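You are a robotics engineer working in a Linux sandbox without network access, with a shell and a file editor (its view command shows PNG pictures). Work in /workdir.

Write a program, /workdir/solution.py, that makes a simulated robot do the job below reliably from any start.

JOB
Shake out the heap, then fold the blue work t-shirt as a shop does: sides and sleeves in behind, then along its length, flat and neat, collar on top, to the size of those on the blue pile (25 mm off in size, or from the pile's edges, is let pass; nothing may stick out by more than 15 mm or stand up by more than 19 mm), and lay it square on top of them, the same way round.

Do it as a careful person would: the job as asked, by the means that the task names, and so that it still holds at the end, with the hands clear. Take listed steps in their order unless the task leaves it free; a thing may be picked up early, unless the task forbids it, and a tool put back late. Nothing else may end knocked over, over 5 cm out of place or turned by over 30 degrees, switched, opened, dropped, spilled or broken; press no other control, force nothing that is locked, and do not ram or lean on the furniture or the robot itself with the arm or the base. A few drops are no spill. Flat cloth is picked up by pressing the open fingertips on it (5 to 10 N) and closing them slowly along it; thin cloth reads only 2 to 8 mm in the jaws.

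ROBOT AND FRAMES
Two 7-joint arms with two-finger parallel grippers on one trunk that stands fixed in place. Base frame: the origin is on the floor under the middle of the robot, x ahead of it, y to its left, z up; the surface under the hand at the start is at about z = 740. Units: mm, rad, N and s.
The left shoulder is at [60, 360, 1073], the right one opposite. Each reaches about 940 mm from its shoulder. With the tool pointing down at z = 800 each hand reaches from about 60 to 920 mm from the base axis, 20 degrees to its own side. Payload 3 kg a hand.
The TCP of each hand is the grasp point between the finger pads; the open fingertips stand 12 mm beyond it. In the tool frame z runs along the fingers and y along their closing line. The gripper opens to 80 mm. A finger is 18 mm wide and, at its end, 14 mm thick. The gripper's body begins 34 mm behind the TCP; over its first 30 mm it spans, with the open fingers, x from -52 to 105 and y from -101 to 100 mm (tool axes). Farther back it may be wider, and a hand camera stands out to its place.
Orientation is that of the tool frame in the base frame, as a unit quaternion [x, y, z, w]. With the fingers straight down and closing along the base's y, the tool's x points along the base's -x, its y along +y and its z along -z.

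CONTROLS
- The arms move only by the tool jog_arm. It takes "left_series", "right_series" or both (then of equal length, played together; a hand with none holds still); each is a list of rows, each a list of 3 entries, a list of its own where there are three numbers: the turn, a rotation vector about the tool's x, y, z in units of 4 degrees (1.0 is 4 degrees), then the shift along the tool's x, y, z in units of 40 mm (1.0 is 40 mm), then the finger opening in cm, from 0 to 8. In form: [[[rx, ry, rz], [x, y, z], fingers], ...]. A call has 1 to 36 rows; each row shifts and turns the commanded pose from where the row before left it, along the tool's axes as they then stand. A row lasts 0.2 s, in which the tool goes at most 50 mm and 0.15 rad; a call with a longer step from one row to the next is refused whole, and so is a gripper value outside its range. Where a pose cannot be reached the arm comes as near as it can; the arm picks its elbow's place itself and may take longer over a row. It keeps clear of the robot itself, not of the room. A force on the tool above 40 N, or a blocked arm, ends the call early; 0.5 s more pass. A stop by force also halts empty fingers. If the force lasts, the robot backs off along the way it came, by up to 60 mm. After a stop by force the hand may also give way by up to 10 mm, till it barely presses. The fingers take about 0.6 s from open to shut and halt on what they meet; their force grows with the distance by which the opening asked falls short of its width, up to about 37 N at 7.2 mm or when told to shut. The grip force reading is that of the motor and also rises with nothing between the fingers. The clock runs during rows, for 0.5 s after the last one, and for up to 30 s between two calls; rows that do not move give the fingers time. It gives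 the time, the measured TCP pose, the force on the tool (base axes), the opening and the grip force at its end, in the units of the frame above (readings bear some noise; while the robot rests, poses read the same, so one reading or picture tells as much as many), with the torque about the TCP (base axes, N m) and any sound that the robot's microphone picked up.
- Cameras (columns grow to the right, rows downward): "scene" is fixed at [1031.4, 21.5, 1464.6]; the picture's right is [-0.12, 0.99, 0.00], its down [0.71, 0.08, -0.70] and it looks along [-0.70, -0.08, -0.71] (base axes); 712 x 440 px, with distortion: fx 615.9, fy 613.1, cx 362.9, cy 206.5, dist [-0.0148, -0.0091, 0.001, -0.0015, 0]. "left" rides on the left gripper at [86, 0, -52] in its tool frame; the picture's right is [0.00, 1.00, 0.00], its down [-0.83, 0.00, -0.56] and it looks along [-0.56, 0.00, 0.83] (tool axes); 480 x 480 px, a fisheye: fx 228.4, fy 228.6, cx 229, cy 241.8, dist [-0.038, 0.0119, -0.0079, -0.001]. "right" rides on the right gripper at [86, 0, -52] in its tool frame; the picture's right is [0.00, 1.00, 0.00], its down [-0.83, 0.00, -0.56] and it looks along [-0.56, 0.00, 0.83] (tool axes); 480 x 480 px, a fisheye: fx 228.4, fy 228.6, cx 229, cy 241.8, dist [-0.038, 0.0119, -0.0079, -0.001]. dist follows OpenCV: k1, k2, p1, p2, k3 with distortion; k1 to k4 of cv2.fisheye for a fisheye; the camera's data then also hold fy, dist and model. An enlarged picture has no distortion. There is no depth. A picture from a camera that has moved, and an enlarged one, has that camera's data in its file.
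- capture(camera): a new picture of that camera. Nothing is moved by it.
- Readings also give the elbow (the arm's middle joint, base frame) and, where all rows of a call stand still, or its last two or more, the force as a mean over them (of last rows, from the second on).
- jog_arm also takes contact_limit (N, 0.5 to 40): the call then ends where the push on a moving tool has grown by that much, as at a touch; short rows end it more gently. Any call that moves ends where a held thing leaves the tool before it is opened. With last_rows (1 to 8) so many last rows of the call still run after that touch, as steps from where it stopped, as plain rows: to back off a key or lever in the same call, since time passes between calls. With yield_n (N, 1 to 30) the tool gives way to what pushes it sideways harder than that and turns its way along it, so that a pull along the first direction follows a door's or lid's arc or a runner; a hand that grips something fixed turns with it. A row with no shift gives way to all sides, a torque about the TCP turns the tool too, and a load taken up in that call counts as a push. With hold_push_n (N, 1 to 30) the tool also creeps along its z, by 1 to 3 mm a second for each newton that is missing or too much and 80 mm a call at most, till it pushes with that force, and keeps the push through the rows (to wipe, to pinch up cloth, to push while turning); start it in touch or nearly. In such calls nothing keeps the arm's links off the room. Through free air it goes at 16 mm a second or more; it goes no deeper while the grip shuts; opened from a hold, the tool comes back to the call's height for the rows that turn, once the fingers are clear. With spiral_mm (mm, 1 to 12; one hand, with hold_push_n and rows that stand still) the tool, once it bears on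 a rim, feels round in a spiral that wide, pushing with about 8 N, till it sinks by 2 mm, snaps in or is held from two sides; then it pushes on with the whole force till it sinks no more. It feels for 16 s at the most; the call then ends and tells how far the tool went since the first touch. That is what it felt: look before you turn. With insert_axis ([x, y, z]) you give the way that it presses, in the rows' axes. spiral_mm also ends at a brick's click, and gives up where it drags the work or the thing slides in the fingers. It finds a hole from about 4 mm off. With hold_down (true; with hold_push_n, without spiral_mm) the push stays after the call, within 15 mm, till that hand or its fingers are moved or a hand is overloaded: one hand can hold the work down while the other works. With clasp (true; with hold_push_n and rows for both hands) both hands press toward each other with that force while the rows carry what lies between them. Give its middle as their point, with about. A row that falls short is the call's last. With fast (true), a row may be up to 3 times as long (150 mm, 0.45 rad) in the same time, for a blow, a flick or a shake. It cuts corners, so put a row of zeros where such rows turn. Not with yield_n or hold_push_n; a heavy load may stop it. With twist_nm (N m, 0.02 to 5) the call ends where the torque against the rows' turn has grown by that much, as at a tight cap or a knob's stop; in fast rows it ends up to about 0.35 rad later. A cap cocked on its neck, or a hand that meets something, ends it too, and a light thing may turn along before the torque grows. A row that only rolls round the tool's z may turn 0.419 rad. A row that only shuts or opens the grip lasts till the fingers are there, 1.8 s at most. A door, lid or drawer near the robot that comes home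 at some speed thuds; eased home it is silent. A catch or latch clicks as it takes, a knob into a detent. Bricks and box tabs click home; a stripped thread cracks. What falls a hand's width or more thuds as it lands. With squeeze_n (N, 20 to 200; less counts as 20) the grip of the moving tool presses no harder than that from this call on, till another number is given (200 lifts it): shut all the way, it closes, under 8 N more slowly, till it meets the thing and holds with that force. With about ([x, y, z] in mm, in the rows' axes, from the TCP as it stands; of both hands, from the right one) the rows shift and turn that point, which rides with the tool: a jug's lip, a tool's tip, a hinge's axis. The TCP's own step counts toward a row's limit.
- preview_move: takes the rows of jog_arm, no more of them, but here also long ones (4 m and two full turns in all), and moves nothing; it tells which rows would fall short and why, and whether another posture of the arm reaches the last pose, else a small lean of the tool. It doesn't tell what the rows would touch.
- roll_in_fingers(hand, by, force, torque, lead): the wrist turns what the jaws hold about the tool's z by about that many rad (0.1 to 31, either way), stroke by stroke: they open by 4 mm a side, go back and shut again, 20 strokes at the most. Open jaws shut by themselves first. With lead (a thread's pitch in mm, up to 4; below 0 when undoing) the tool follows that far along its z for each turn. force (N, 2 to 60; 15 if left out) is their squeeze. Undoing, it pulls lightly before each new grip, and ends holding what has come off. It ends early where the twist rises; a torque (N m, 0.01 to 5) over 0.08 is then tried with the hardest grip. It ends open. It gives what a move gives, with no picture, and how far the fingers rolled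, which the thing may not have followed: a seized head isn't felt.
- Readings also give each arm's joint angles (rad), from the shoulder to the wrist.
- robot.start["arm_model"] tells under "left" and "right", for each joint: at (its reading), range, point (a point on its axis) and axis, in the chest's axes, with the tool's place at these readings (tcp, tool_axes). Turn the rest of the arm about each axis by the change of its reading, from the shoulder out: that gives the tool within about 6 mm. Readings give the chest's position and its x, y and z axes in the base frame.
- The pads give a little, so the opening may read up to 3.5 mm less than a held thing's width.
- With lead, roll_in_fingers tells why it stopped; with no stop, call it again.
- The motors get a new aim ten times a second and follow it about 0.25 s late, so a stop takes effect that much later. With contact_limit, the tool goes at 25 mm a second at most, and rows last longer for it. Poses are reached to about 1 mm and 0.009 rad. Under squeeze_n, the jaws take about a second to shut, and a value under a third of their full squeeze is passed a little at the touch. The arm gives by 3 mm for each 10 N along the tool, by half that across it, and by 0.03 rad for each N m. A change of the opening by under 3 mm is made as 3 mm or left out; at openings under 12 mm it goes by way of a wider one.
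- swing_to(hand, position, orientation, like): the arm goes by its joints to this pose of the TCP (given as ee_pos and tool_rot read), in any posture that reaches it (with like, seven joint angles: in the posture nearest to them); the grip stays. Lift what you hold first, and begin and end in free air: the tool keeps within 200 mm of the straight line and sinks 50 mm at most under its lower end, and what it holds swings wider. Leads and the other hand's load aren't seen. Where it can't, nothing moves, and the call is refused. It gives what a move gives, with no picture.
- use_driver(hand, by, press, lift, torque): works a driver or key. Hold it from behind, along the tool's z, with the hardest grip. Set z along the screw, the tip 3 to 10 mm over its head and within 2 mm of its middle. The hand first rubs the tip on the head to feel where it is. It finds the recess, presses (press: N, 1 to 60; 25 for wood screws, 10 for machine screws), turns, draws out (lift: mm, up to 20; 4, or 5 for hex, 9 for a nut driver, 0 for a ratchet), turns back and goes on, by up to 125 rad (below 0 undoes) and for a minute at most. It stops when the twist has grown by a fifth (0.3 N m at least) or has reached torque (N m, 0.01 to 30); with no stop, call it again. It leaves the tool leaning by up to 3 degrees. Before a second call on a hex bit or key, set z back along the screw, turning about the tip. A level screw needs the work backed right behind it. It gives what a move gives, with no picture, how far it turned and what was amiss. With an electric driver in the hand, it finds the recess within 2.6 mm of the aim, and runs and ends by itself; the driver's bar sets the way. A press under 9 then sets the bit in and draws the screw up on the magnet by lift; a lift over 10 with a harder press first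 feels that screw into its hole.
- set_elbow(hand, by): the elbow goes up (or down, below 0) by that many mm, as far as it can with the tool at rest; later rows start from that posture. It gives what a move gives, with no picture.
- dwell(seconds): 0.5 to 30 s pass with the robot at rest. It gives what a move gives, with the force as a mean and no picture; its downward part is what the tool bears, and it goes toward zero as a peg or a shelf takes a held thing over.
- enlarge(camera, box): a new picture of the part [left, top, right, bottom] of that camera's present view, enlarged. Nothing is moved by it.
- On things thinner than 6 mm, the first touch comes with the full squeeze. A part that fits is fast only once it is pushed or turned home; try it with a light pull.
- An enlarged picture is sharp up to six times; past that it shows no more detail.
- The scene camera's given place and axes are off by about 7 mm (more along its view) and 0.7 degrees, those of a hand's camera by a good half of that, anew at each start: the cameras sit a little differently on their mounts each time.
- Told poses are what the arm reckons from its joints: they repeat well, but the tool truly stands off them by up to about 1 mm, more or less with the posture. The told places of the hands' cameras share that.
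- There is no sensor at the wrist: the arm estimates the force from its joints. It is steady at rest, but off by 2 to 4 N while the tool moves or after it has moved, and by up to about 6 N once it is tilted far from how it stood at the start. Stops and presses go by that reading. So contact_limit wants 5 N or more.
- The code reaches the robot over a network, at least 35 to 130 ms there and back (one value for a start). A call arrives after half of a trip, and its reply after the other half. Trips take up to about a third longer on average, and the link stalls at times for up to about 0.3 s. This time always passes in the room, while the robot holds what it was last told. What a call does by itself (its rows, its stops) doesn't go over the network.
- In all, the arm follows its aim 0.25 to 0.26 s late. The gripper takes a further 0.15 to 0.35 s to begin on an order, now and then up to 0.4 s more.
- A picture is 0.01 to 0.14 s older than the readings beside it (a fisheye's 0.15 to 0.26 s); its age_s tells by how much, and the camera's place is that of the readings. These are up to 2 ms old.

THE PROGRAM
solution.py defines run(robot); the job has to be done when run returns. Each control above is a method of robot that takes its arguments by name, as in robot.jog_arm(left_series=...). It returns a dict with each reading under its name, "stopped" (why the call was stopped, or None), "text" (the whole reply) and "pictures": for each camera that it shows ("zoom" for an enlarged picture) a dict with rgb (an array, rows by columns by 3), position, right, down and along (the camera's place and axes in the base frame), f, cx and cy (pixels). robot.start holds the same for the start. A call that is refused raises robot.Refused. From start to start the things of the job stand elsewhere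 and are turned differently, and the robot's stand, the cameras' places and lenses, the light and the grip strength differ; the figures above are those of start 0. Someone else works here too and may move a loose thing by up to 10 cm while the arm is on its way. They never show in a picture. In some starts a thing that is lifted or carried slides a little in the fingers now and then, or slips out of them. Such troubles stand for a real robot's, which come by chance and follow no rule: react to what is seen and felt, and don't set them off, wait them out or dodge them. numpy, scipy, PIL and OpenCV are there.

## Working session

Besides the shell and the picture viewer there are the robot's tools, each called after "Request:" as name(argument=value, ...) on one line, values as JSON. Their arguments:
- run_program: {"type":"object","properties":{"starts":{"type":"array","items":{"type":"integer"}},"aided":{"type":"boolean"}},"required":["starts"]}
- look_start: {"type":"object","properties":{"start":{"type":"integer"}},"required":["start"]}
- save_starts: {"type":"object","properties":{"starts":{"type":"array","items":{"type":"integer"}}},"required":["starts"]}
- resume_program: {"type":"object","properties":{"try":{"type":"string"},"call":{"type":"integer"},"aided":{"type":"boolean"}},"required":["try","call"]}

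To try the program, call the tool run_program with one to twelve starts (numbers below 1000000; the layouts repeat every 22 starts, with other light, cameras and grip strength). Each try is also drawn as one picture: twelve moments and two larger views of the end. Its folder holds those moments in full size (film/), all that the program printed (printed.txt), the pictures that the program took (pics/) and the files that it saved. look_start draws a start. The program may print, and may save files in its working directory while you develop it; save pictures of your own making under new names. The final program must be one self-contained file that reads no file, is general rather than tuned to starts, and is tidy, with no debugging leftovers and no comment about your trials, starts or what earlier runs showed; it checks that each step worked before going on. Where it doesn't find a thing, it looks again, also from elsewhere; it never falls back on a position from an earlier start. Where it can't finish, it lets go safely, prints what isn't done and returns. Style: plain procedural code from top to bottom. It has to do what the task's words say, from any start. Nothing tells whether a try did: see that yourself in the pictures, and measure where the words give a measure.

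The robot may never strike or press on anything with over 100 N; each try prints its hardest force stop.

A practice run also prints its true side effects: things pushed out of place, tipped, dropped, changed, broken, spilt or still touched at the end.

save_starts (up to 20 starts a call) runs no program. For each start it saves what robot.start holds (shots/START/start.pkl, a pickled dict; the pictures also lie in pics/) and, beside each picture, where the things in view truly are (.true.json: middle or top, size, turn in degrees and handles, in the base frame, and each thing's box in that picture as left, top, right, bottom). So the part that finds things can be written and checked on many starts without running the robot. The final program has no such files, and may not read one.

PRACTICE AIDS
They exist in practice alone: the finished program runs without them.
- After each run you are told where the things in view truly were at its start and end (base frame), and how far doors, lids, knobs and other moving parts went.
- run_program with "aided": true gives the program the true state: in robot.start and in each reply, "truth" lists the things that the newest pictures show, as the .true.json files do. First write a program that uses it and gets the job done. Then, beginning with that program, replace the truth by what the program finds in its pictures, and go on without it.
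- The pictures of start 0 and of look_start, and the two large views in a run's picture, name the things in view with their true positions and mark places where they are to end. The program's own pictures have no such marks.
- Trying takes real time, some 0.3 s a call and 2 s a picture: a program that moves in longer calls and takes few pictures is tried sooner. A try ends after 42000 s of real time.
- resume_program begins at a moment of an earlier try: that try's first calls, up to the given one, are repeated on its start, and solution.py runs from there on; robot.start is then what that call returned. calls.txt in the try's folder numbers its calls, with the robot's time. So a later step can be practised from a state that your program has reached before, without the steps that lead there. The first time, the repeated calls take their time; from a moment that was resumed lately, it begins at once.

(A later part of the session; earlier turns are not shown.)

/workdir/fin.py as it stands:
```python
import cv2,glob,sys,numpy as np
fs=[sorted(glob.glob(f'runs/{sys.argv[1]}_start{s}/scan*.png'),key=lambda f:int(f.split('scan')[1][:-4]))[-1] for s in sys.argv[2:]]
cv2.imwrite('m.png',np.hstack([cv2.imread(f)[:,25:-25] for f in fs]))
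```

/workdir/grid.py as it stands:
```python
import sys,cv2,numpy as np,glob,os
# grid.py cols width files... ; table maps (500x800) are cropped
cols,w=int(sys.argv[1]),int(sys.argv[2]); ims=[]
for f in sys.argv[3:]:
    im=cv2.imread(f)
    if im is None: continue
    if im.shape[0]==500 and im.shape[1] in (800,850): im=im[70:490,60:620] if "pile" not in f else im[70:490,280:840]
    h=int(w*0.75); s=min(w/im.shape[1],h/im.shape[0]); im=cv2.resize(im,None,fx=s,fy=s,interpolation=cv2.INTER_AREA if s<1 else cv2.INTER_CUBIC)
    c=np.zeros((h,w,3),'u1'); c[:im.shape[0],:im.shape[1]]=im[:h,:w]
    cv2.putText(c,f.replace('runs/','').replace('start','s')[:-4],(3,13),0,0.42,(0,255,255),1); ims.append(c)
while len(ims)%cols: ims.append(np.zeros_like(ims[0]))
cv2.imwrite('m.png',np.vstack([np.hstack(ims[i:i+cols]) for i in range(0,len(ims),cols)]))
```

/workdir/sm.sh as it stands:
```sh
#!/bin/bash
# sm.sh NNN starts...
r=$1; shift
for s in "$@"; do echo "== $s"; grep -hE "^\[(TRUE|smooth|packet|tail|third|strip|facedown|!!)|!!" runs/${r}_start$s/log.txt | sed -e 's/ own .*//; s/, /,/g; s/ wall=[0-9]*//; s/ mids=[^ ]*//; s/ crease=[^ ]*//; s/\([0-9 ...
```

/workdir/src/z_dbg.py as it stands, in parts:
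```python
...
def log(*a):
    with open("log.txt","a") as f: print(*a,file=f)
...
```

```bash
cd /workdir && for s in 1 10 14 17 15 20 5 8 0 19; do d=runs/037_start$s; echo $s $(grep -h "^\[TRUE" $d/log.txt | tail -1 | sed 's/, /,/g; s/.TRUE. //'); grep -h '!!' $d/log.txt | sed 's/ q=[^|!]*//g; s/ own .*//' | cut -c1-200; done; python3 t14.py 037; python3 fin.py 037 1 10 14 17 15
```

```text
1 t=366.2 top=34.0 centre=[-8,-1] corners=[[-161,-135],[146,-141],[157,129],[-156,149]] hem/cuffs=[[153,44],[143,-65],[48,35],[7,-59]] neck=[160,3]
10 t=377.7 top=33.0 centre=[-4,-7] corners=[[-156,111],[-129,-153],[166,-122],[147,136]] hem/cuffs=[[135,38],[144,-46],[48,45],[-16,-42]] neck=[166,10]
14 t=334.2 top=31.0 centre=[-3,-5] corners=[[-160,124],[-151,-147],[164,-137],[157,135]] hem/cuffs=[[156,44],[161,-78],[33,40],[12,-62]] neck=[161,7]
17 t=371.3 top=29.0 centre=[-4,1] corners=[[-149,-139],[165,-135],[161,138],[-156,145]] hem/cuffs=[[161,41],[164,-73],[24,50],[29,-61]] neck=[161,10]
15 t=388.3 top=32.0 centre=[-10,-3] corners=[[-153,-136],[150,-144],[158,119],[-155,146]] hem/cuffs=[[149,22],[145,-71],[32,23],[-25,-39]] neck=[159,2]
20 t=469.9 top=33.0 centre=[-14,0] corners=[[-163,147],[-161,-138],[154,-124],[155,127]] hem/cuffs=[[139,50],[114,-101],[10,24],[-16,-39]] neck=[153,10]
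[!! setback the shirt does not lie flat on the pile setback] t=440.0 wall=6097
5
   jog t=186.5 rows=0 | r [340, 200, 757] err=[0, 0, -4] 0.2deg F=[-2, 1, 3] w=11.6| l [561, 178, 757] err=[-1, -2, -4] 0.3deg F=[-1, -1, 2] w=12.9!! stopped in row 6 (right hand): the held thing left
   jog t=195.0 rows=9 | l [555, 284, 1079] err=[0, -1, -3] 0.3deg F=[0, 0, -1] w=3.1| r [336, 271, 1043] err=[0, -14, -39] 0.2deg F=[-1, 1, 0] w=4.1!! right hand out of reach, approached as far as the
[!! setback the right hand did not get to where it was sent setback] t=195.0 wall=4323
8
[!! setback the shirt did not come to lie open setback] t=116.7 wall=2604
[!! setback no shoulder came to lie flat setback] t=172.0 wall=3462
[!! setback the shirt was not taken by an end setback] t=208.8 wall=4077
0 t=328.5 top=34.0 centre=[-12,4] corners=[[-157,148],[-164,-126],[144,-133],[161,127]] hem/cuffs=[[152,33],[98,-78],[22,-4],[7,-63]] neck=[156,-1]
   jog t=166.1 rows=0 | r [434, 138, 757] err=[4, 0, -3] 0.2deg F=[0, 0, 2] w=11.3| l [648, 127, 757] err=[-1, -2, -4] 0.4deg F=[-1, 2, 2] w=11.3!! stopped in row 6 (left hand): the held thing left th
19 t=326.8 top=30.0 centre=[-18,-6] corners=[[-162,-143],[136,-136],[137,124],[-173,134]] hem/cuffs=[[130,42],[122,-72],[35,36],[-6,-61]] neck=[149,-4]
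   jog t=235.7 rows=0 | l [346, -111, 761] err=[-1, 5, -5] 1.2deg F=[-1, -1, 7] w=18.1| r [564, -115, 761] err=[-1, 1, -5] 0.3deg F=[1, 1, 4] w=19.8!! stopped in row 6 (left hand): the held thing left
037_start0   aim 77 tip-neck -22 hemw ['3.5', '3.5'] L 359.9 hem [26 73] spot [40. 32.] w ['8.6', '8.2'] ['7.8', '7.4'] top [45, 34]
037_start1   aim 73 tip-neck -13 hemw ['3.7', '5.9'] L 360.2 hem [28 34] spot [36. 36.] w ['8.1', '7.8'] ['7.4', '6.8'] top [41, 34]
037_start10  aim 73 tip-neck -8 hemw ['4.0', '3.2'] L 343.4 hem [43 51] spot [37. 45.] w ['8.6', '10.8'] ['7.9', '9.4'] top [47, 33]
037_start14  aim 75 tip-neck -18 hemw ['3.9', '6.6'] L 347.0 hem [19 28] spot [35. 45.] w ['9.9', '9.0'] ['8.5', '7.7'] top [43, 31]
037_start15  aim 77 tip-neck -21 hemw ['3.0', '6.5'] L 321.8 hem [20 32] spot [42. 38.] w ['8.7', '8.0'] ['7.2', '7.2'] top [47, 32]
037_start17  aim 77 tip-neck -19 hemw ['3.2', '8.1'] L 344.0 hem [20 25] spot [37. 45.] w ['8.5', '10.8'] ['7.1', '9.2'] top [44, 29]
037_start19  aim 75 tip-neck -16 hemw ['3.5', '3.4'] L 325.1 hem [35 56] spot [37. 37.] w ['8.6', '8.6'] ['7.5', '7.8'] top [45, 30]
037_start20  aim 77 tip-neck -18 hemw ['3.8', '3.8'] L 358.3 hem [33 51] spot [32. 36.] w ['9.1', '7.7'] ['8.0', '7.0'] top [50, 33]
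```

```bash
cd /workdir && python3 fin.py 037 1 10 17 15 20 0 19; ./sm.sh 037 20 5 8 | cut -c1-200; sed -n '/^\[strip/,$p' runs/037_start5/log.txt | cut -c1-420 | head -12
```

```text
== 20
[tail] t=34.3 end=[602,-17] out=[0,1]
[third] t=51.4 fit=[48,164,-43] miss=6.2
[facedown] t=136.3 fit=[434,189,-90] miss=4.7 hemwidth=367.0 armpit=353.9 up=-90.6
[strip] t=155.1 widths=[270,278,278,276,272,274,276,276] length=684.4 up=-91.4
[packet] t=228.1 size=[358,290] widths=[300,296,294,292,288,282,280,278] up=-89.9
[smooth] t=273.2 base=45.0 top=54.0 median=20.0 shorts=[7,0] shift=[-3,24] box=[-166,-146,174,150]
[TRUE] t=273.2 top=50.0 centre=[-15,2] corners=[[-166,146],[-158,-141],[153,-120],[155,128]] hem/cuffs=[[138,50],[118,-95],[12,27],[-15,-38]] neck=[152,12]
[smooth] t=319.7 base=45.0 top=52.0 median=18.0 shorts=[4,1] shift=[-3,21] box=[-168,-150,172,148]
[TRUE] t=319.7 top=38.0 centre=[-15,1] corners=[[-164,146],[-159,-142],[153,-122],[155,128]] hem/cuffs=[[139,51],[116,-98],[11,24],[-15,-38]] neck=[153,12]
[smooth] t=357.5 base=45.0 top=52.0 median=18.0 shorts=[5,1] shift=[-3,22] box=[-168,-152,170,148]
[TRUE] t=357.5 top=35.0 centre=[-14,0] corners=[[-164,146],[-160,-141],[155,-122],[154,128]] hem/cuffs=[[139,51],[116,-99],[11,24],[-15,-38]] neck=[153,12]
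[smooth] t=394.8 base=45.0 top=52.0 median=18.0 shorts=[2,0] shift=[-1,20] box=[-166,-152,170,148]
[TRUE] t=394.8 top=36.0 centre=[-14,0] corners=[[-164,146],[-160,-139],[156,-122],[154,128]] hem/cuffs=[[140,51],[116,-100],[11,24],[-14,-40]] neck=[154,12]
[smooth] t=440.0 base=45.0 top=52.0 median=18.0 shorts=[2,0] shift=[-1,20] box=[-168,-150,168,148]
[TRUE] t=440.0 top=33.0 centre=[-14,0] corners=[[-164,146],[-159,-140],[155,-122],[154,128]] hem/cuffs=[[140,51],[115,-100],[11,24],[-14,-40]] neck=[153,11]
[!! setback the shirt does not lie flat on the pile setback] t=440.0
[TRUE] t=469.9 top=33.0 centre=[-14,0] corners=[[-163,147],[-161,-138],[154,-124],[155,127]] hem/cuffs=[[139,50],[114,-101],[10,24],[-16,-39]] neck=[153,10]
== 5
[tail] t=38.0 end=[557,-17] out=[-0,1]
[third] t=61.5 fit=[44,178,-44] miss=6.3
[facedown] t=151.7 fit=[450,187,-92] miss=6.4 hemwidth=382.1 armpit=359.6 up=-90.4
[strip] t=177.6 widths=[264,268,268,274,272,272,278,282] length=696.3 up=-91.5
   jog t=186.5 rows=0 | r [340,200,757] err=[0,0,-4] 0.2deg F=[-2,1,3] w=11.6 | l [561,178,757] err=[-1,-2,-4] 0.3deg F=[-1,-1,2] w=12.9 !! stopped in row 6 (right hand): the held thing left the tool;
   jog t=195.0 rows=9 | l [555,284,1079] err=[0,-1,-3] 0.3deg F=[0,0,-1] w=3.1 | r [336,271,1043] err=[0,-14,-39] 0.2deg F=[-1,1,0] w=4.1  !! right hand out of reach,approached as far as the arm can: 
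[!! setback the right hand did not get to where it was sent setback] t=195.0
== 8
[tail] t=37.0 end=[595,26] out=[-0,1]
[third] t=57.6 fit=[191,225,-48] miss=3.3
[!! setback the shirt did not come to lie open setback] t=116.7
[tail] t=153.7 end=[638,-15] out=[0,1]
[third] t=170.7 fit=[167,380,-62] miss=17.6
[!! setback no shoulder came to lie flat setback] t=172.0
[tail] t=208.8 end=[566,-49] out=[-0,1]
[!! setback the shirt was not taken by an end setback] t=208.8
[strip] t=177.6 wall=4015 widths=[264.5, 268.5, 268.5, 274.2, 272.5, 272.5, 278.2, 282.3] length=696.3 crease=[312.8, -135.6] up=-91.5 own [[403, 207, 748], [488, 173, 757], [419, -361, 756], [518, -339, 746]] neck [429, -464, 742] top 772.0 open 0.53
   jog t=179.3 rows=3 | l [562, 180, 952] err=[0, 0, 0] 0.3deg F=[-1, 0, 0] w=49.6 q=[-0.5, 0.3, 0.8, 2.1, -0.0, 1.0, 0.3] 
   jog t=182.5 rows=10 | r [339, 200, 758] err=[-1, -1, -2] 0.3deg F=[-1, 1, 0] w=50.0 q=[-1.2, -1.1, 2.2, 1.8, 0.9, 0.8, 0.7] | l [562, 180, 761] err=[0, -1, 0] 0.2deg F=[0, 0, -1] w=49.6 q=[-0.1, 0.6, 0.4, 2.1, -0.1, 0.6, 0.3] 
   jog t=186.5 rows=0 | r [340, 200, 757] err=[0, 0, -4] 0.2deg F=[-2, 1, 3] w=11.6 q=[-1.2, -1.1, 2.2, 1.8, 0.9, 0.8, 0.7] | l [561, 178, 757] err=[-1, -2, -4] 0.3deg F=[-1, -1, 2] w=12.9 q=[-0.1, 0.6, 0.4, 2.1, -0.1, 0.6, 0.3] !! stopped in row 6 (right hand): the held thing left the tool; the commanded pose is now the measured one
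   jog t=192.6 rows=0 | r [340, 200, 756] err=[0, 0, 0] 0.0deg F=[-2, -1, 8] w=4.1 q=[-1.2, -1.1, 2.2, 1.8, 0.9, 0.8, 0.7] | l [562, 177, 757] err=[1, -1, 0] 0.4deg F=[0, -2, 8] w=5.1 q=[-0.1, 0.6, 0.4, 2.1, -0.1, 0.6, 0.3] 
[pinched] t=192.6 wall=4284 own [[398, 218, 752], [491, 185, 760], [419, -353, 756], [519, -331, 746]] neck [428, -457, 742] top 772.0 open 0.52
   jog t=195.0 rows=9 | l [555, 284, 1079] err=[0, -1, -3] 0.3deg F=[0, 0, -1] w=3.1 q=[-0.1, -0.0, 0.3, 2.0, 0.0, 1.3, 0.1] | r [336, 271, 1043] err=[0, -14, -39] 0.2deg F=[-1, 1, 0] w=4.1 q=[-1.1, -0.8, 1.9, 1.5, 0.7, 1.3, 0.8]  !! right hand out of reach, approached as far as the arm can: row 8 (row 8: the arm would meet the other arm; short by 38.0 mm and 0.0 rad)
[!! setback the right hand did not get to where it was sent setback] t=195.0 wall=4323 own [[391, 268, 1055], [491, 267, 1063], [446, -71, 756], [547, -57, 745]] neck [446, -176, 742] top 1091.0 open 0.36
   jog t=197.4 rows=4 | r [336, 271, 1043] err=[0, 0, 0] 0.0deg F=[-2, 1, 0] w=59.8 q=[-1.1, -0.8, 1.9, 1.5, 0.7, 1.3, 0.8] 
   jog t=198.4 rows=2 | r [335, 271, 1052] err=[0, 0, 0] 0.1deg F=[-2, 0, -1] w=59.8 q=[-1.1, -0.8, 1.9, 1.5, 0.7, 1.3, 0.8] 
   jog t=202.2 rows=12 | r [450, -700, 1082] err=[0, 0, 0] 0.2deg F=[-3, -1, 0] w=77.9 q=[-0.8, -0.1, 0.1, 2.2, 0.0, 1.1, -0.7] 
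   jog t=207.5 rows=23 | l [573, 112, 842] err=[1, 1, 0] 0.3deg F=[0, 0, -1] w=3.1 q=[0.1, 0.5, 0.4, 2.1, -0.3, 0.6, 0.6] 
```

View /workdir/m.png

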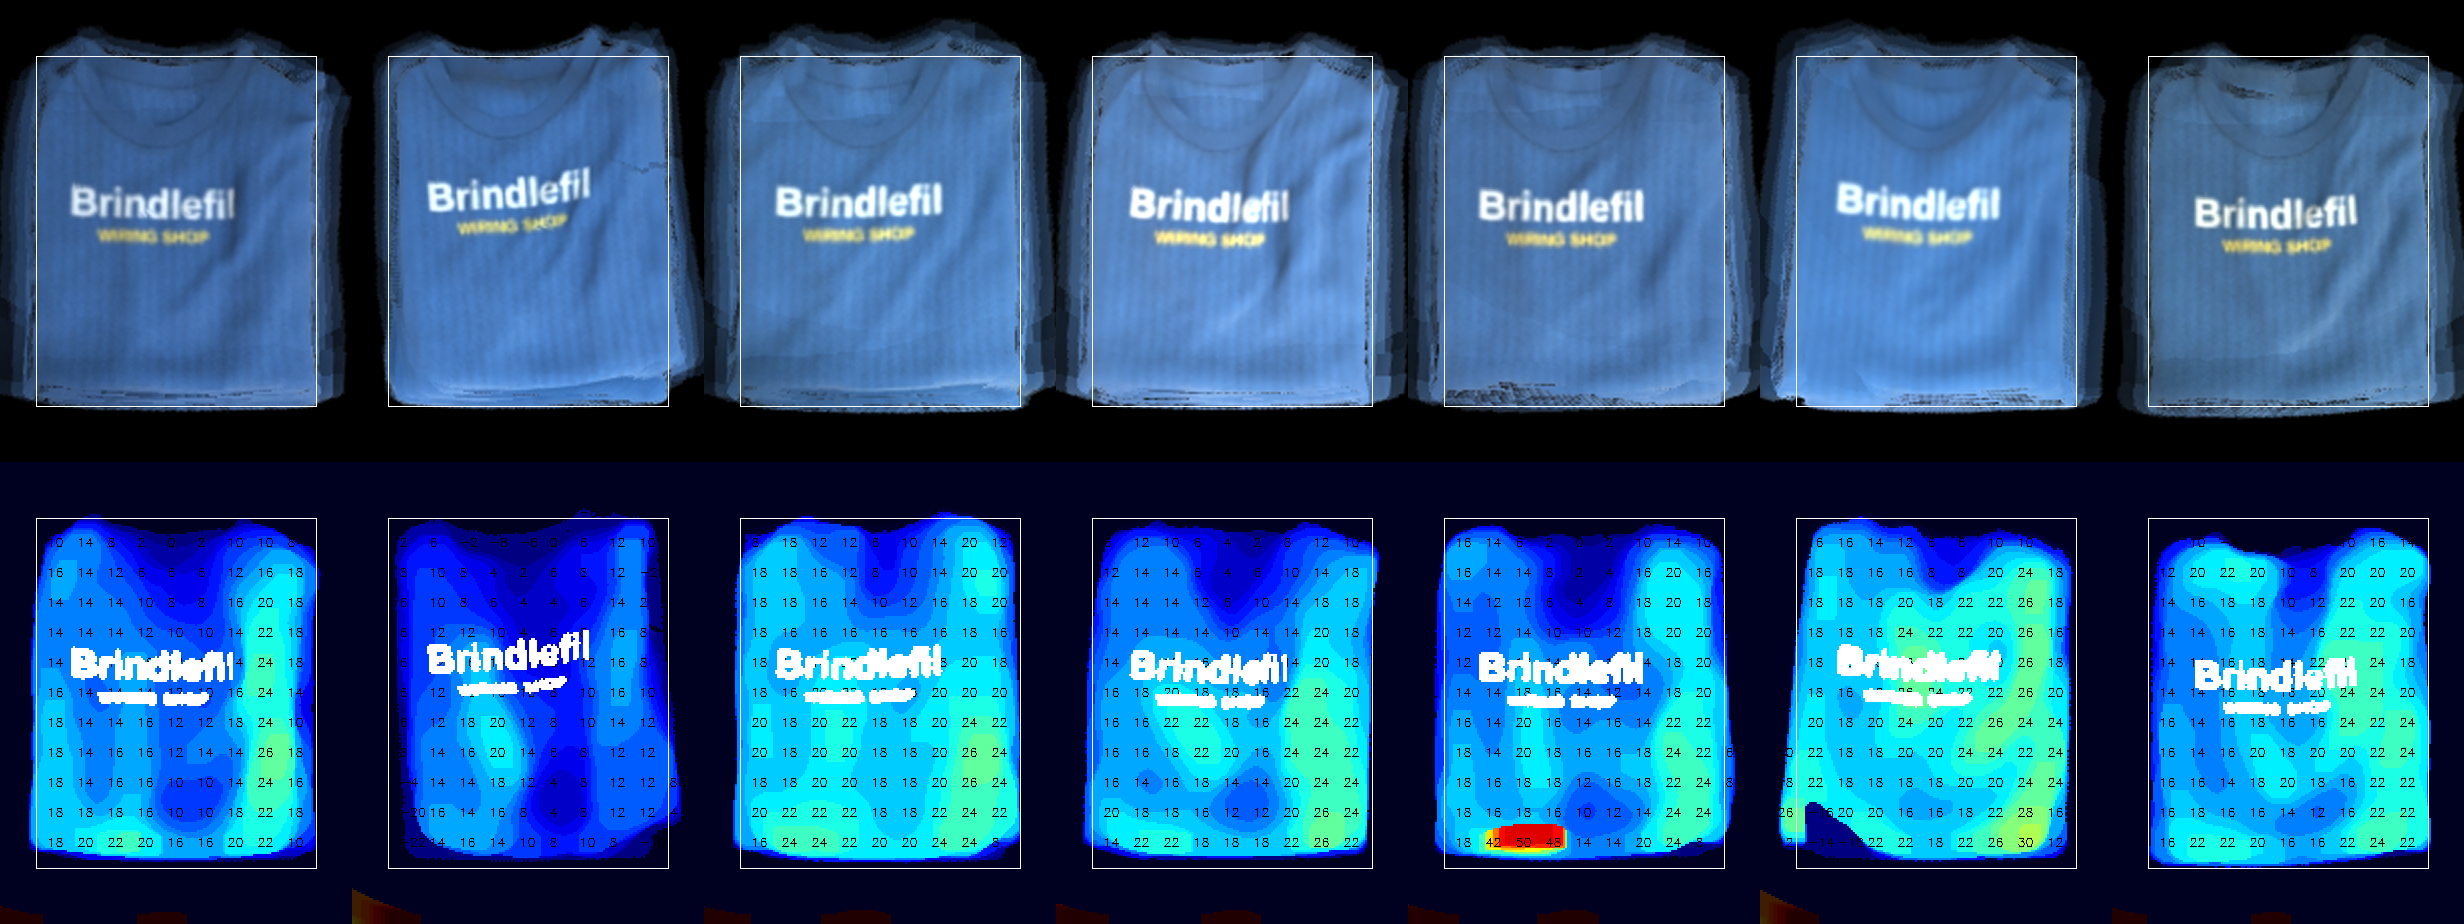

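```bash
cd /workdir && for d in runs/02[789]* runs/03[027]*; do l=$(grep -B1 -h "^\[drawn" $d/log.txt | grep jog | tail -1 | sed 's/ F=[^]]*]//g; s/ w=[0-9.]*//g; s/, /,/g; s/.*rows=[0-9]*//'); [ -n "$l" ] && echo "$l ${d:5}"; done | sort | head -24; grep -E "^\[" runs/037_start8/log.txt | sed 's/, /,/g' | cut -c1-260 | sed -n 6,22p; python3 grid.py 3 660 runs/037_start8/d0[5-9]*.png runs/037_start8/d1[0-9]*.png
```

```text
 | l [548,316,1082] err=[0,0,0] 0.3deg q=[-1.5,0.5,1.8,2.1,-0.4,1.4,0.4] | r [327,316,1082] err=[0,0,0] 0.2deg q=[0.8,0.6,0.6,1.3,-0.5,1.3,1.4]  037_start17
 | l [550,296,1082] err=[0,0,0] 0.2deg q=[-1.5,0.5,1.7,2.0,-0.4,1.4,0.5] | r [329,296,1082] err=[0,0,0] 0.1deg q=[0.6,0.7,0.9,1.3,-0.7,1.4,1.5]  032_start14
 | l [556,296,1082] err=[0,0,0] 0.4deg q=[-1.4,0.5,1.7,2.0,-0.4,1.4,0.4] | r [338,296,1082] err=[0,0,0] 0.1deg q=[0.6,0.7,0.9,1.3,-0.7,1.4,1.5]  037_start14
 | l [556,316,1082] err=[0,1,0] 0.6deg q=[-1.4,0.5,1.7,2.0,-0.5,1.4,0.5] | r [342,314,1082] err=[0,-1,0] 0.5deg q=[0.8,0.7,0.7,1.2,-0.5,1.4,1.4]  037_start19
 | l [556,318,1082] err=[0,-1,0] 0.3deg q=[-1.4,0.5,1.7,2.0,-0.5,1.4,0.5] | r [334,319,1082] err=[0,0,0] 0.3deg q=[-1.2,-1.0,1.8,1.2,0.8,1.5,0.8]  037_start1
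 | l [557,332,1081] err=[1,0,-1] 0.4deg q=[-1.5,0.6,1.7,2.0,-0.5,1.5,0.5] | r [337,332,1082] err=[0,0,0] 0.4deg q=[-1.3,-0.9,2.1,1.1,0.6,1.4,0.9]  032_start11
 | l [557,340,1081] err=[0,0,-1] 0.2deg q=[-1.5,0.6,1.7,2.0,-0.5,1.5,0.4] | r [333,339,1081] err=[1,-1,-1] 0.2deg q=[-1.3,-0.9,2.1,1.1,0.7,1.5,0.9]  032_start18
 | l [557,346,1083] err=[0,-1,1] 0.2deg q=[-1.5,0.6,1.7,2.0,-0.5,1.5,0.4] | r [318,344,1082] err=[1,-3,0] 0.4deg q=[-1.4,-0.9,2.2,1.1,0.5,1.4,1.0]  030_start3
 | l [558,324,1083] err=[0,0,1] 0.2deg q=[-1.5,0.5,1.7,2.0,-0.4,1.4,0.4] | r [327,324,1082] err=[0,0,0] 0.0deg q=[0.9,0.6,0.5,1.2,-0.4,1.3,1.4]  032_start17
 | l [558,330,1082] err=[-1,1,0] 0.3deg q=[-1.5,0.6,1.7,2.0,-0.5,1.5,0.5] | r [334,329,1082] err=[0,0,0] 0.3deg q=[0.7,0.8,0.8,1.1,-0.7,1.4,1.5]  037_start20
 | l [559,318,1082] err=[0,0,0] 0.5deg q=[-1.5,0.5,1.7,2.0,-0.4,1.4,0.4] | r [333,319,1082] err=[0,0,0] 0.1deg q=[0.7,0.7,0.7,1.2,-0.6,1.4,1.5]  028_start19
 | l [560,316,1082] err=[0,0,0] 0.3deg q=[-1.4,0.6,1.7,2.0,-0.5,1.5,0.5] | r [346,316,1083] err=[0,0,1] 0.3deg q=[-1.2,-1.0,1.8,1.2,0.9,1.5,0.8]  030_start1
 | l [561,318,1082] err=[0,0,0] 0.2deg q=[-1.4,0.5,1.7,2.0,-0.4,1.4,0.5] | r [341,318,1082] err=[0,0,0] 0.4deg q=[0.7,0.7,0.8,1.2,-0.6,1.4,1.5]  037_start15
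 | l [564,327,1082] err=[0,0,0] 0.2deg q=[-1.4,0.5,1.7,2.0,-0.4,1.4,0.4] | r [338,317,1082] err=[0,-10,0] 0.1deg q=[0.7,0.7,0.8,1.2,-0.6,1.4,1.5]  !! right hand out of reach,approached as far as the arm can: row 1 (row 1: the arm would meet the other arm; short by 10.0 mm and 0.0 rad) 027_start20
 | l [566,319,1082] err=[0,0,0] 0.1deg q=[-1.4,0.5,1.7,2.0,-0.5,1.5,0.5] | r [343,319,1082] err=[0,0,0] 0.4deg q=[0.7,0.7,0.7,1.2,-0.6,1.4,1.5]  027_start19
 | l [569,321,1082] err=[0,0,0] 0.1deg q=[-1.4,0.4,1.6,2.0,-0.4,1.4,0.4] | r [330,321,1081] err=[1,0,-1] 0.5deg q=[0.7,0.7,0.9,1.2,-0.7,1.4,1.5]  029_start13
 | l [589,317,1082] err=[0,0,0] 0.1deg q=[-1.3,0.6,1.6,1.9,-0.5,1.5,0.5] | r [374,318,1082] err=[-1,1,0] 0.3deg q=[0.7,0.8,0.9,1.1,-0.7,1.4,1.4]  032_start10
 | l [590,300,1082] err=[1,0,0] 0.4deg q=[-1.2,0.5,1.5,1.9,-0.5,1.5,0.5] | r [373,300,1082] err=[0,0,0] 0.4deg q=[0.6,0.7,0.8,1.2,-0.6,1.4,1.4]  030_start7
 | l [592,280,1078] err=[0,0,-4] 0.3deg q=[-1.1,0.5,1.5,1.9,-0.4,1.4,0.5] | r [378,280,1078] err=[-1,0,-4] 0.4deg q=[-1.3,-0.8,2.1,1.4,0.6,1.3,0.8]  037_start10
 | l [596,366,1082] err=[0,0,0] 0.3deg q=[-1.3,0.7,1.6,1.9,-0.6,1.5,0.4] | r [382,366,1082] err=[1,0,0] 0.3deg q=[1.0,0.8,0.4,0.9,-0.8,1.4,1.5]  029_start21
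 | l [604,320,1082] err=[0,1,0] 0.3deg q=[-1.2,0.6,1.5,1.8,-0.5,1.5,0.5] | r [390,319,1081] err=[0,0,-1] 0.1deg q=[0.8,0.8,0.7,1.0,-0.6,1.4,1.4]  028_start12
 | l [607,251,1082] err=[0,0,0] 0.4deg q=[-1.0,0.4,1.3,1.8,-0.4,1.4,0.5] | r [387,252,1082] err=[0,1,0] 0.2deg q=[0.5,0.5,0.8,1.5,-0.5,1.3,1.4]  029_start4
 | l [608,315,1082] err=[0,1,0] 0.3deg q=[-1.2,0.6,1.5,1.8,-0.5,1.5,0.5] | r [386,314,1083] err=[0,0,1] 0.1deg q=[0.7,0.7,0.7,1.1,-0.6,1.4,1.4]  029_start12
 | l [608,328,1082] err=[0,0,0] 0.2deg q=[-1.2,0.6,1.5,1.8,-0.5,1.5,0.5] | r [381,327,1081] err=[0,-1,-1] 0.1deg q=[0.8,0.8,0.7,1.0,-0.6,1.4,1.4]  030_start6
[close] t=16.4 wall=19 off=1.8 own [[627,173,744],[695,87,742],[523,111,752],[701,176,741]] neck [689,-25,744] top 885.0 open 0.12
[pinched] t=27.5 wall=293 own [[627,173,744],[695,87,742],[525,101,755],[701,176,741]] neck [689,-26,744] top 884.0 open 0.11
[hang] t=33.2 wall=487 own [[587,303,815],[548,174,1026],[539,144,1526],[526,178,908]] neck [530,250,1263] top 1558.0 open 0.07
[tail] t=37.0 wall=620 end=[595.4,26.8] out=[-0.0,1.0] own [[608,26,751],[533,-224,758],[537,-431,1224],[489,-121,745]] neck [471,-405,918] top 1237.0 open 0.19
[pinched] t=46.7 wall=949 own [[597,26,748],[533,-224,758],[537,-431,1224],[489,-121,745]] neck [474,-407,918] top 1237.0 open 0.18
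[third] t=57.6 wall=1321 fit=[191.6,225.9,-48.2] miss=3.3 own [[461,272,960],[606,43,742],[381,-320,719],[790,54,741]] neck [613,-281,742] top 975.0 open 0.48
[pinched] t=68.3 wall=1661 own [[460,272,961],[606,43,742],[381,-321,718],[789,33,741]] neck [634,-269,742] top 975.0 open 0.48
[print] t=68.3 wall=1661 area=3336.0 own [[460,272,961],[606,43,742],[381,-321,718],[789,33,741]] neck [634,-269,742] top 975.0 open 0.48
[span] t=70.7 wall=1736 span=545.0 pull=1.0 own [[644,247,1347],[638,235,914],[634,-311,827],[680,-272,1153]] neck [658,-380,1196] top 1356.0 open 0.15
[span] t=71.5 wall=1756 span=560.0 pull=-0.1 own [[645,246,1346],[637,218,913],[628,-328,834],[685,-277,1161]] neck [659,-394,1203] top 1360.0 open 0.15
[span] t=72.3 wall=1774 span=575.0 pull=0.6 own [[645,247,1346],[648,214,913],[614,-330,834],[684,-278,1163]] neck [650,-406,1202] top 1360.0 open 0.14
[laid] t=79.9 wall=1981 own [[406,245,776],[814,214,742],[889,-326,741],[573,-280,745]] neck [532,-415,742] top 790.0 open 0.78
[open] t=85.3 wall=2032 fit=[601.6,224.2,-94.3] miss=4.2 corner=[-213.3,-2.2] own [[402,252,747],[814,214,742],[889,-326,741],[574,-280,745]] neck [534,-415,742] top 773.0 open 0.8
[line] t=85.3 wall=2032 span=605.9 own [[402,252,747],[814,214,742],[889,-326,741],[574,-280,745]] neck [534,-415,742] top 773.0 open 0.8
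[pinched] t=95.9 wall=2243 own [[438,257,752],[798,217,742],[880,-341,742],[586,-278,745]] neck [556,-419,742] top 765.0 open 0.78
[laid] t=106.0 wall=2506 own [[772,192,742],[502,227,744],[598,-305,753],[867,-286,741]] neck [520,-413,742] top 775.0 open 0.77
[open] t=116.7 wall=2604 fit=[539.2,241.8,-90.0] miss=4.9 corner=[-311.5,101.4] own [[772,192,742],[505,226,744],[599,-306,752],[867,-286,741]] neck [521,-414,742] top 774.0 open 0.77
```

View /workdir/m.png

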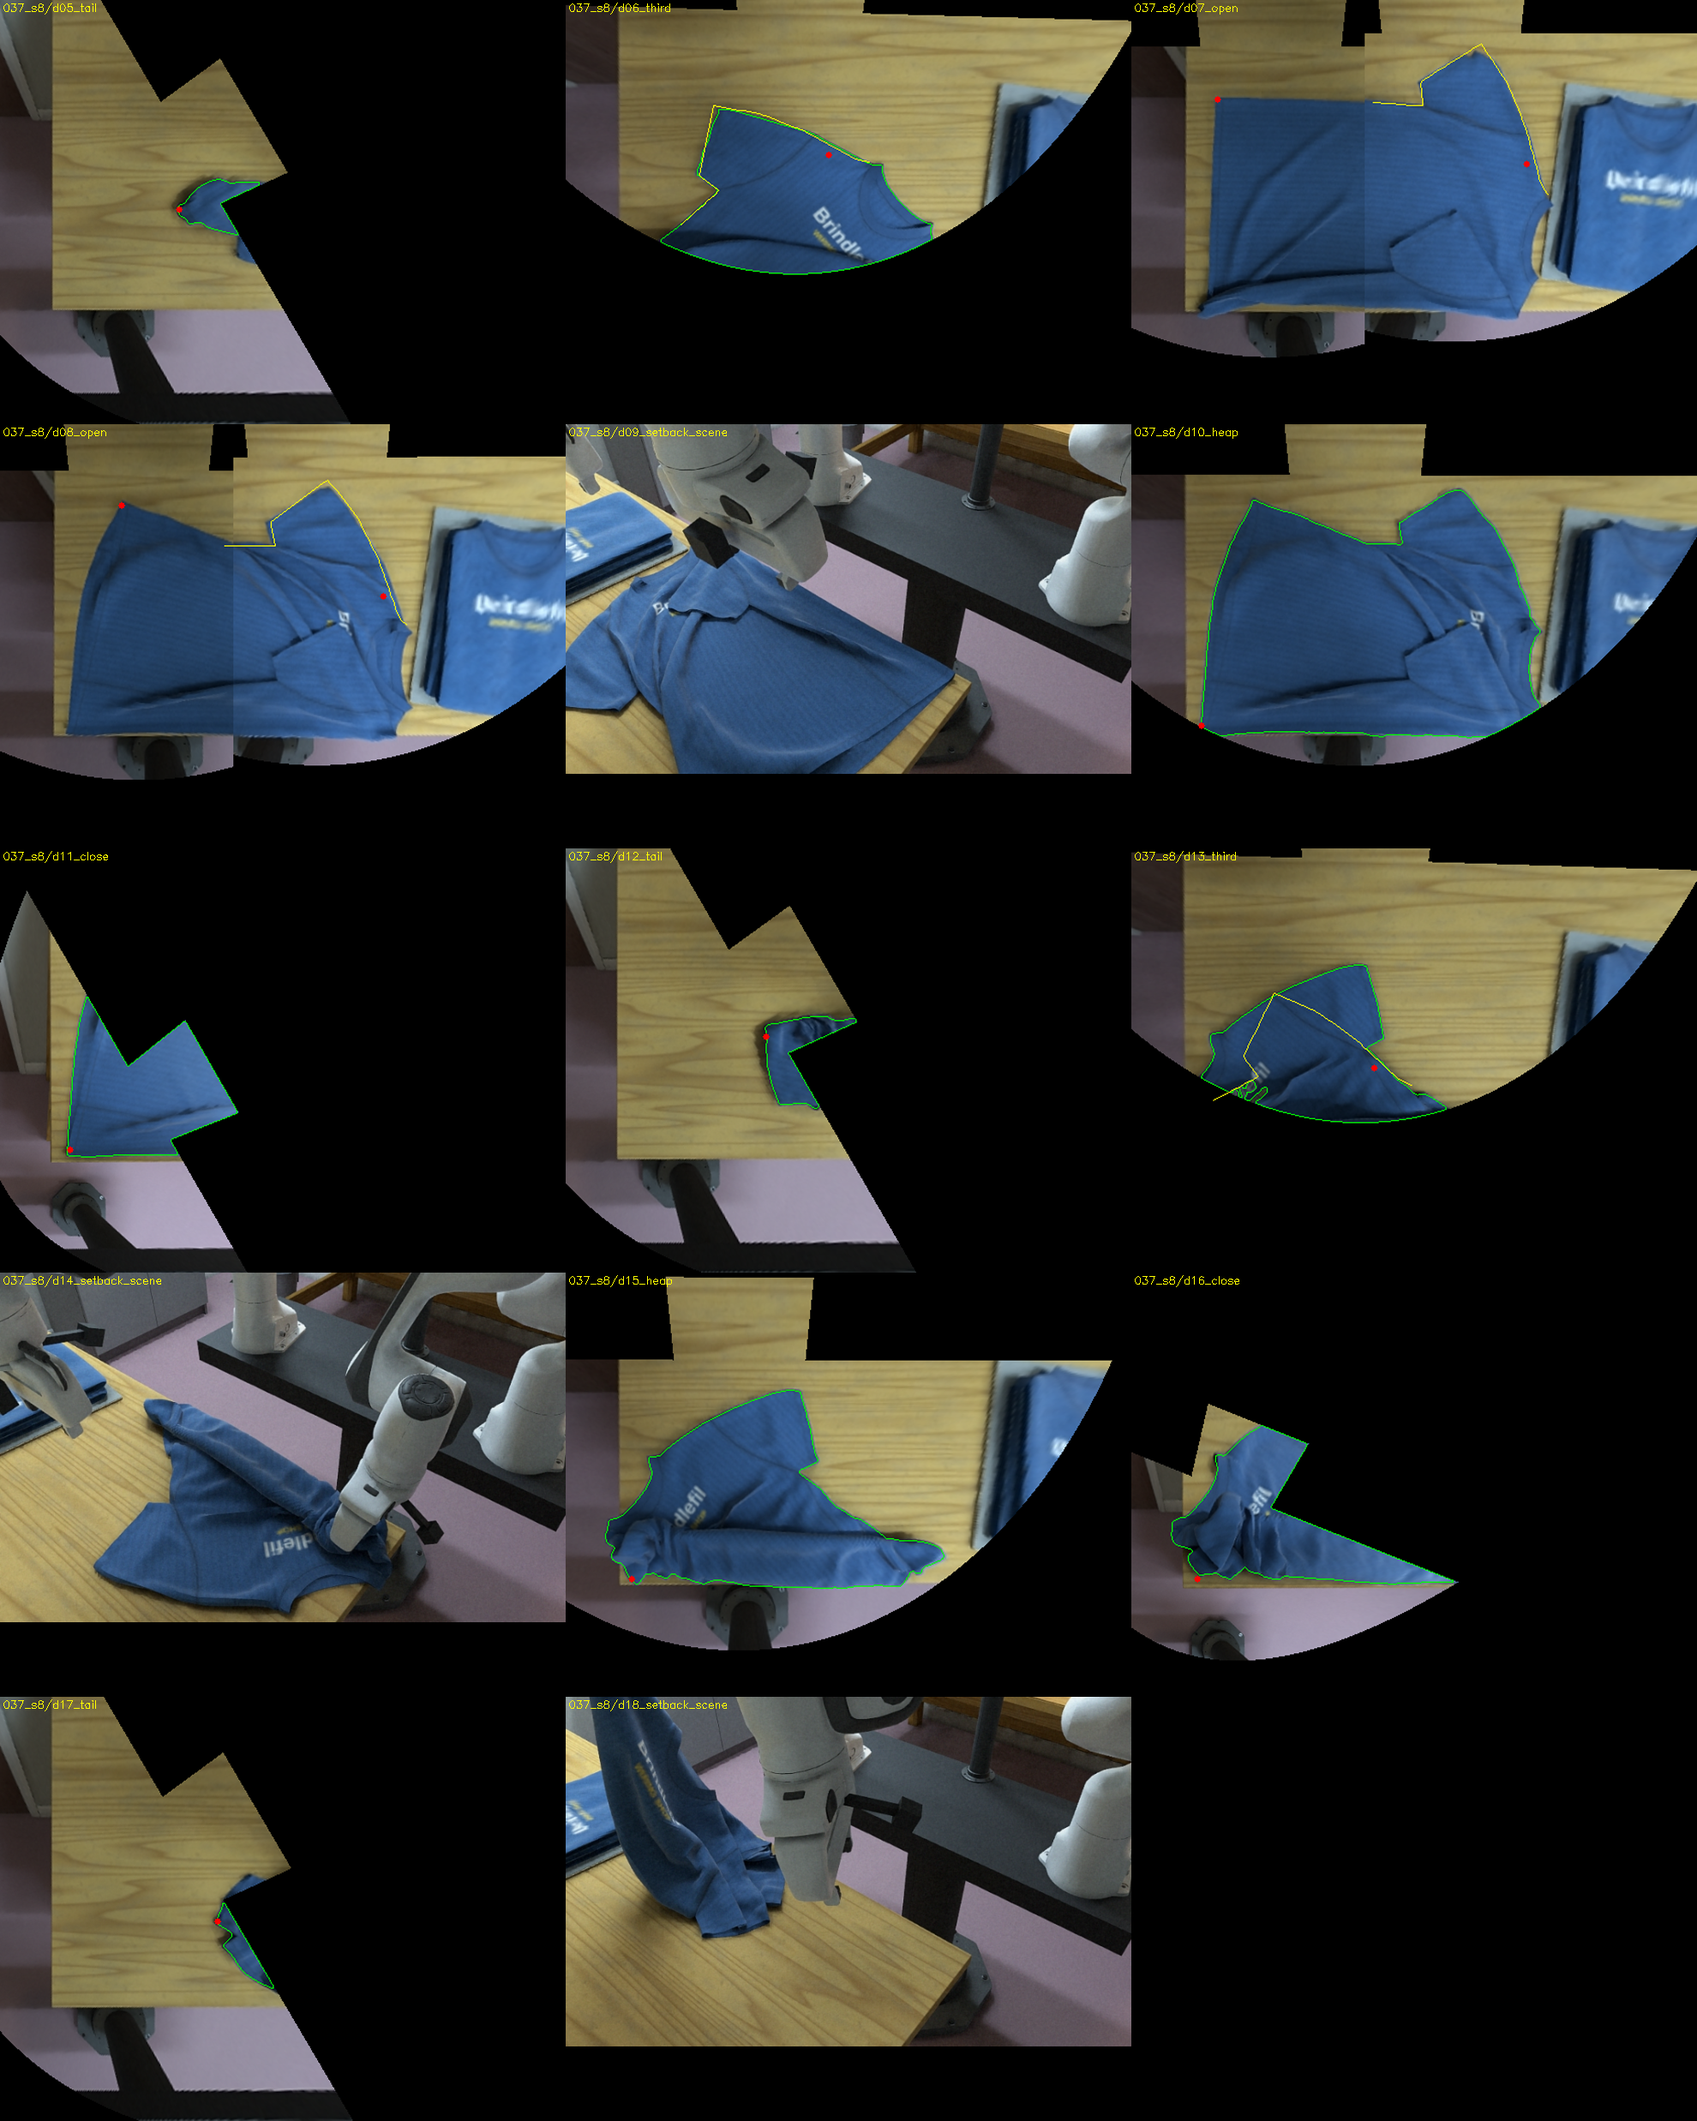

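```bash
cd /workdir && python3 - <<'E'
import glob,re
for d in sorted(glob.glob('runs/029*')+glob.glob('runs/03[027]*')):
    L=open(d+'/log.txt').read().split('\n'); out=[]
    for i,l in enumerate(L):
        if l.startswith('[line'):
            j=next((k for k in range(i,len(L)) if L[k].startswith('[pinched')),None); k=next((k for k in range(i,len(L)) if L[k].startswith('[laid')),None)
            if j and k: out.append((re.findall(r'w=([\d.]+)',L[j-1]),re.findall(r'w=([\d.]+)',L[k-1])))
    print(d[5:].ljust(12),'   '.join(f"{a[0]}>{b[0]} ({a[1]})" for a,b in out), re.findall(r'corner=(\[.*?\])','\n'.join(L)))
E
python3 - <<'E'
import cv2,numpy as np,glob
I=[]
for d in ['037_start8','037_start1','037_start0','037_start10','037_start5','037_start20']:
    im=cv2.imread(f'/workdir/runs/{d}/d07_open.png')[140:440,90:230]; I.append(cv2.resize(np.clip(im*1.5,0,255).astype('u1'),None,fx=2.4,fy=2.4,interpolation=cv2.INTER_CUBIC))
cv2.imwrite('/workdir/m.png',np.hstack(I))
E
```

```text
029_start12  4.8>3.2 (4.4)   5.2>4.4 (5.6) ['[-201.7, -6.0]', '[-230.2, -5.4]']
029_start13  3.5>3.5 (4.9)   5.2>4.9 (4.9) ['[-211.0, -0.1]', '[-221.0, -6.8]']
029_start16   []
029_start21  4.3>4.1 (3.8)   3.5>3.5 (4.6) ['[-202.2, -2.9]', '[-229.0, -4.8]']
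029_start4   4.8>4.2 (4.2)   4.2>4.0 (4.2) ['[-206.7, -4.0]', '[-232.7, -5.2]']
029_start5    []
030_start1   4.7>4.7 (5.3)   4.7>4.7 (4.7) ['[-205.0, 0.7]', '[-235.7, 1.9]']
030_start2   4.3>4.1 (4.0)   4.1>4.1 (4.9) ['[-213.9, -3.5]', '[-235.7, -5.6]']
030_start3   4.2>4.2 (3.8)   4.5>4.2 (3.8) ['[-209.1, -6.2]', '[-245.1, -6.5]']
030_start6   5.5>3.4 (3.8)   5.0>4.6 (3.8) ['[-195.0, -1.5]', '[-219.8, -2.6]']
030_start7   4.4>4.4 (5.5)   4.6>4.6 (4.8) ['[-204.7, -1.4]', '[-215.8, -8.5]']
030_start9   4.1>3.7 (4.8)   4.1>3.7 (4.9) ['[-196.3, -2.0]', '[-241.1, -6.5]']
032_start10  5.0>4.3 (5.0)   5.8>5.4 (4.3) ['[-197.6, -4.6]', '[-224.8, -5.3]']
032_start11  4.1>3.9 (3.9)   4.6>4.4 (4.6) ['[-193.7, -3.8]', '[-220.9, -7.6]']
032_start14  4.4>4.2 (4.1)   4.8>4.4 (5.3) ['[-197.8, -0.3]', '[-226.5, 0.0]']
032_start16  4.9>4.6 (4.2)   4.6>4.2 (4.9) ['[-211.2, -4.7]', '[-220.4, -9.1]']
032_start17  4.4>4.4 (4.6)   3.9>3.7 (5.1) ['[-195.1, -5.6]', '[-225.6, 2.9]']
032_start18  4.4>4.2 (4.5)   4.7>4.9 (4.9) ['[-214.6, -3.6]', '[-230.4, -9.0]']
037_start0   3.1>2.7 (4.3)   3.5>3.5 (3.9) ['[-209.9, -1.1]', '[-222.5, -10.5]']
037_start1   5.3>5.0 (3.4)   4.7>4.3 (5.0) ['[-211.0, 1.6]', '[-232.4, -2.2]']
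037_start10  5.0>4.7 (5.4)   4.7>4.3 (4.3) ['[-206.6, -5.1]', '[-227.9, -1.4]']
037_start14  3.6>3.6 (3.4)   4.4>4.4 (4.6) ['[-196.5, -5.2]', '[-210.8, -0.6]']
037_start15  4.9>3.0 (4.6)   4.6>2.7 (5.3) ['[-191.6, -3.7]', '[-228.4, -7.1]']
037_start17  5.5>5.1 (3.9)   5.1>4.6 (5.3) ['[-207.2, -3.1]', '[-225.7, -2.8]']
037_start19  5.3>5.3 (3.5)   3.8>3.7 (4.2) ['[-208.7, -0.4]', '[-229.7, -5.4]']
037_start20  4.2>3.8 (4.5)   4.5>4.5 (5.2) ['[-217.2, -4.9]', '[-235.2, -7.5]']
037_start5   4.4>4.4 (4.4)   4.8>4.4 (3.7) ['[-207.7, -7.9]', '[-232.2, -9.6]']
037_start8   2.3>2.3 (6.5) ['[-213.3, -2.2]', '[-311.5, 101.4]']
```

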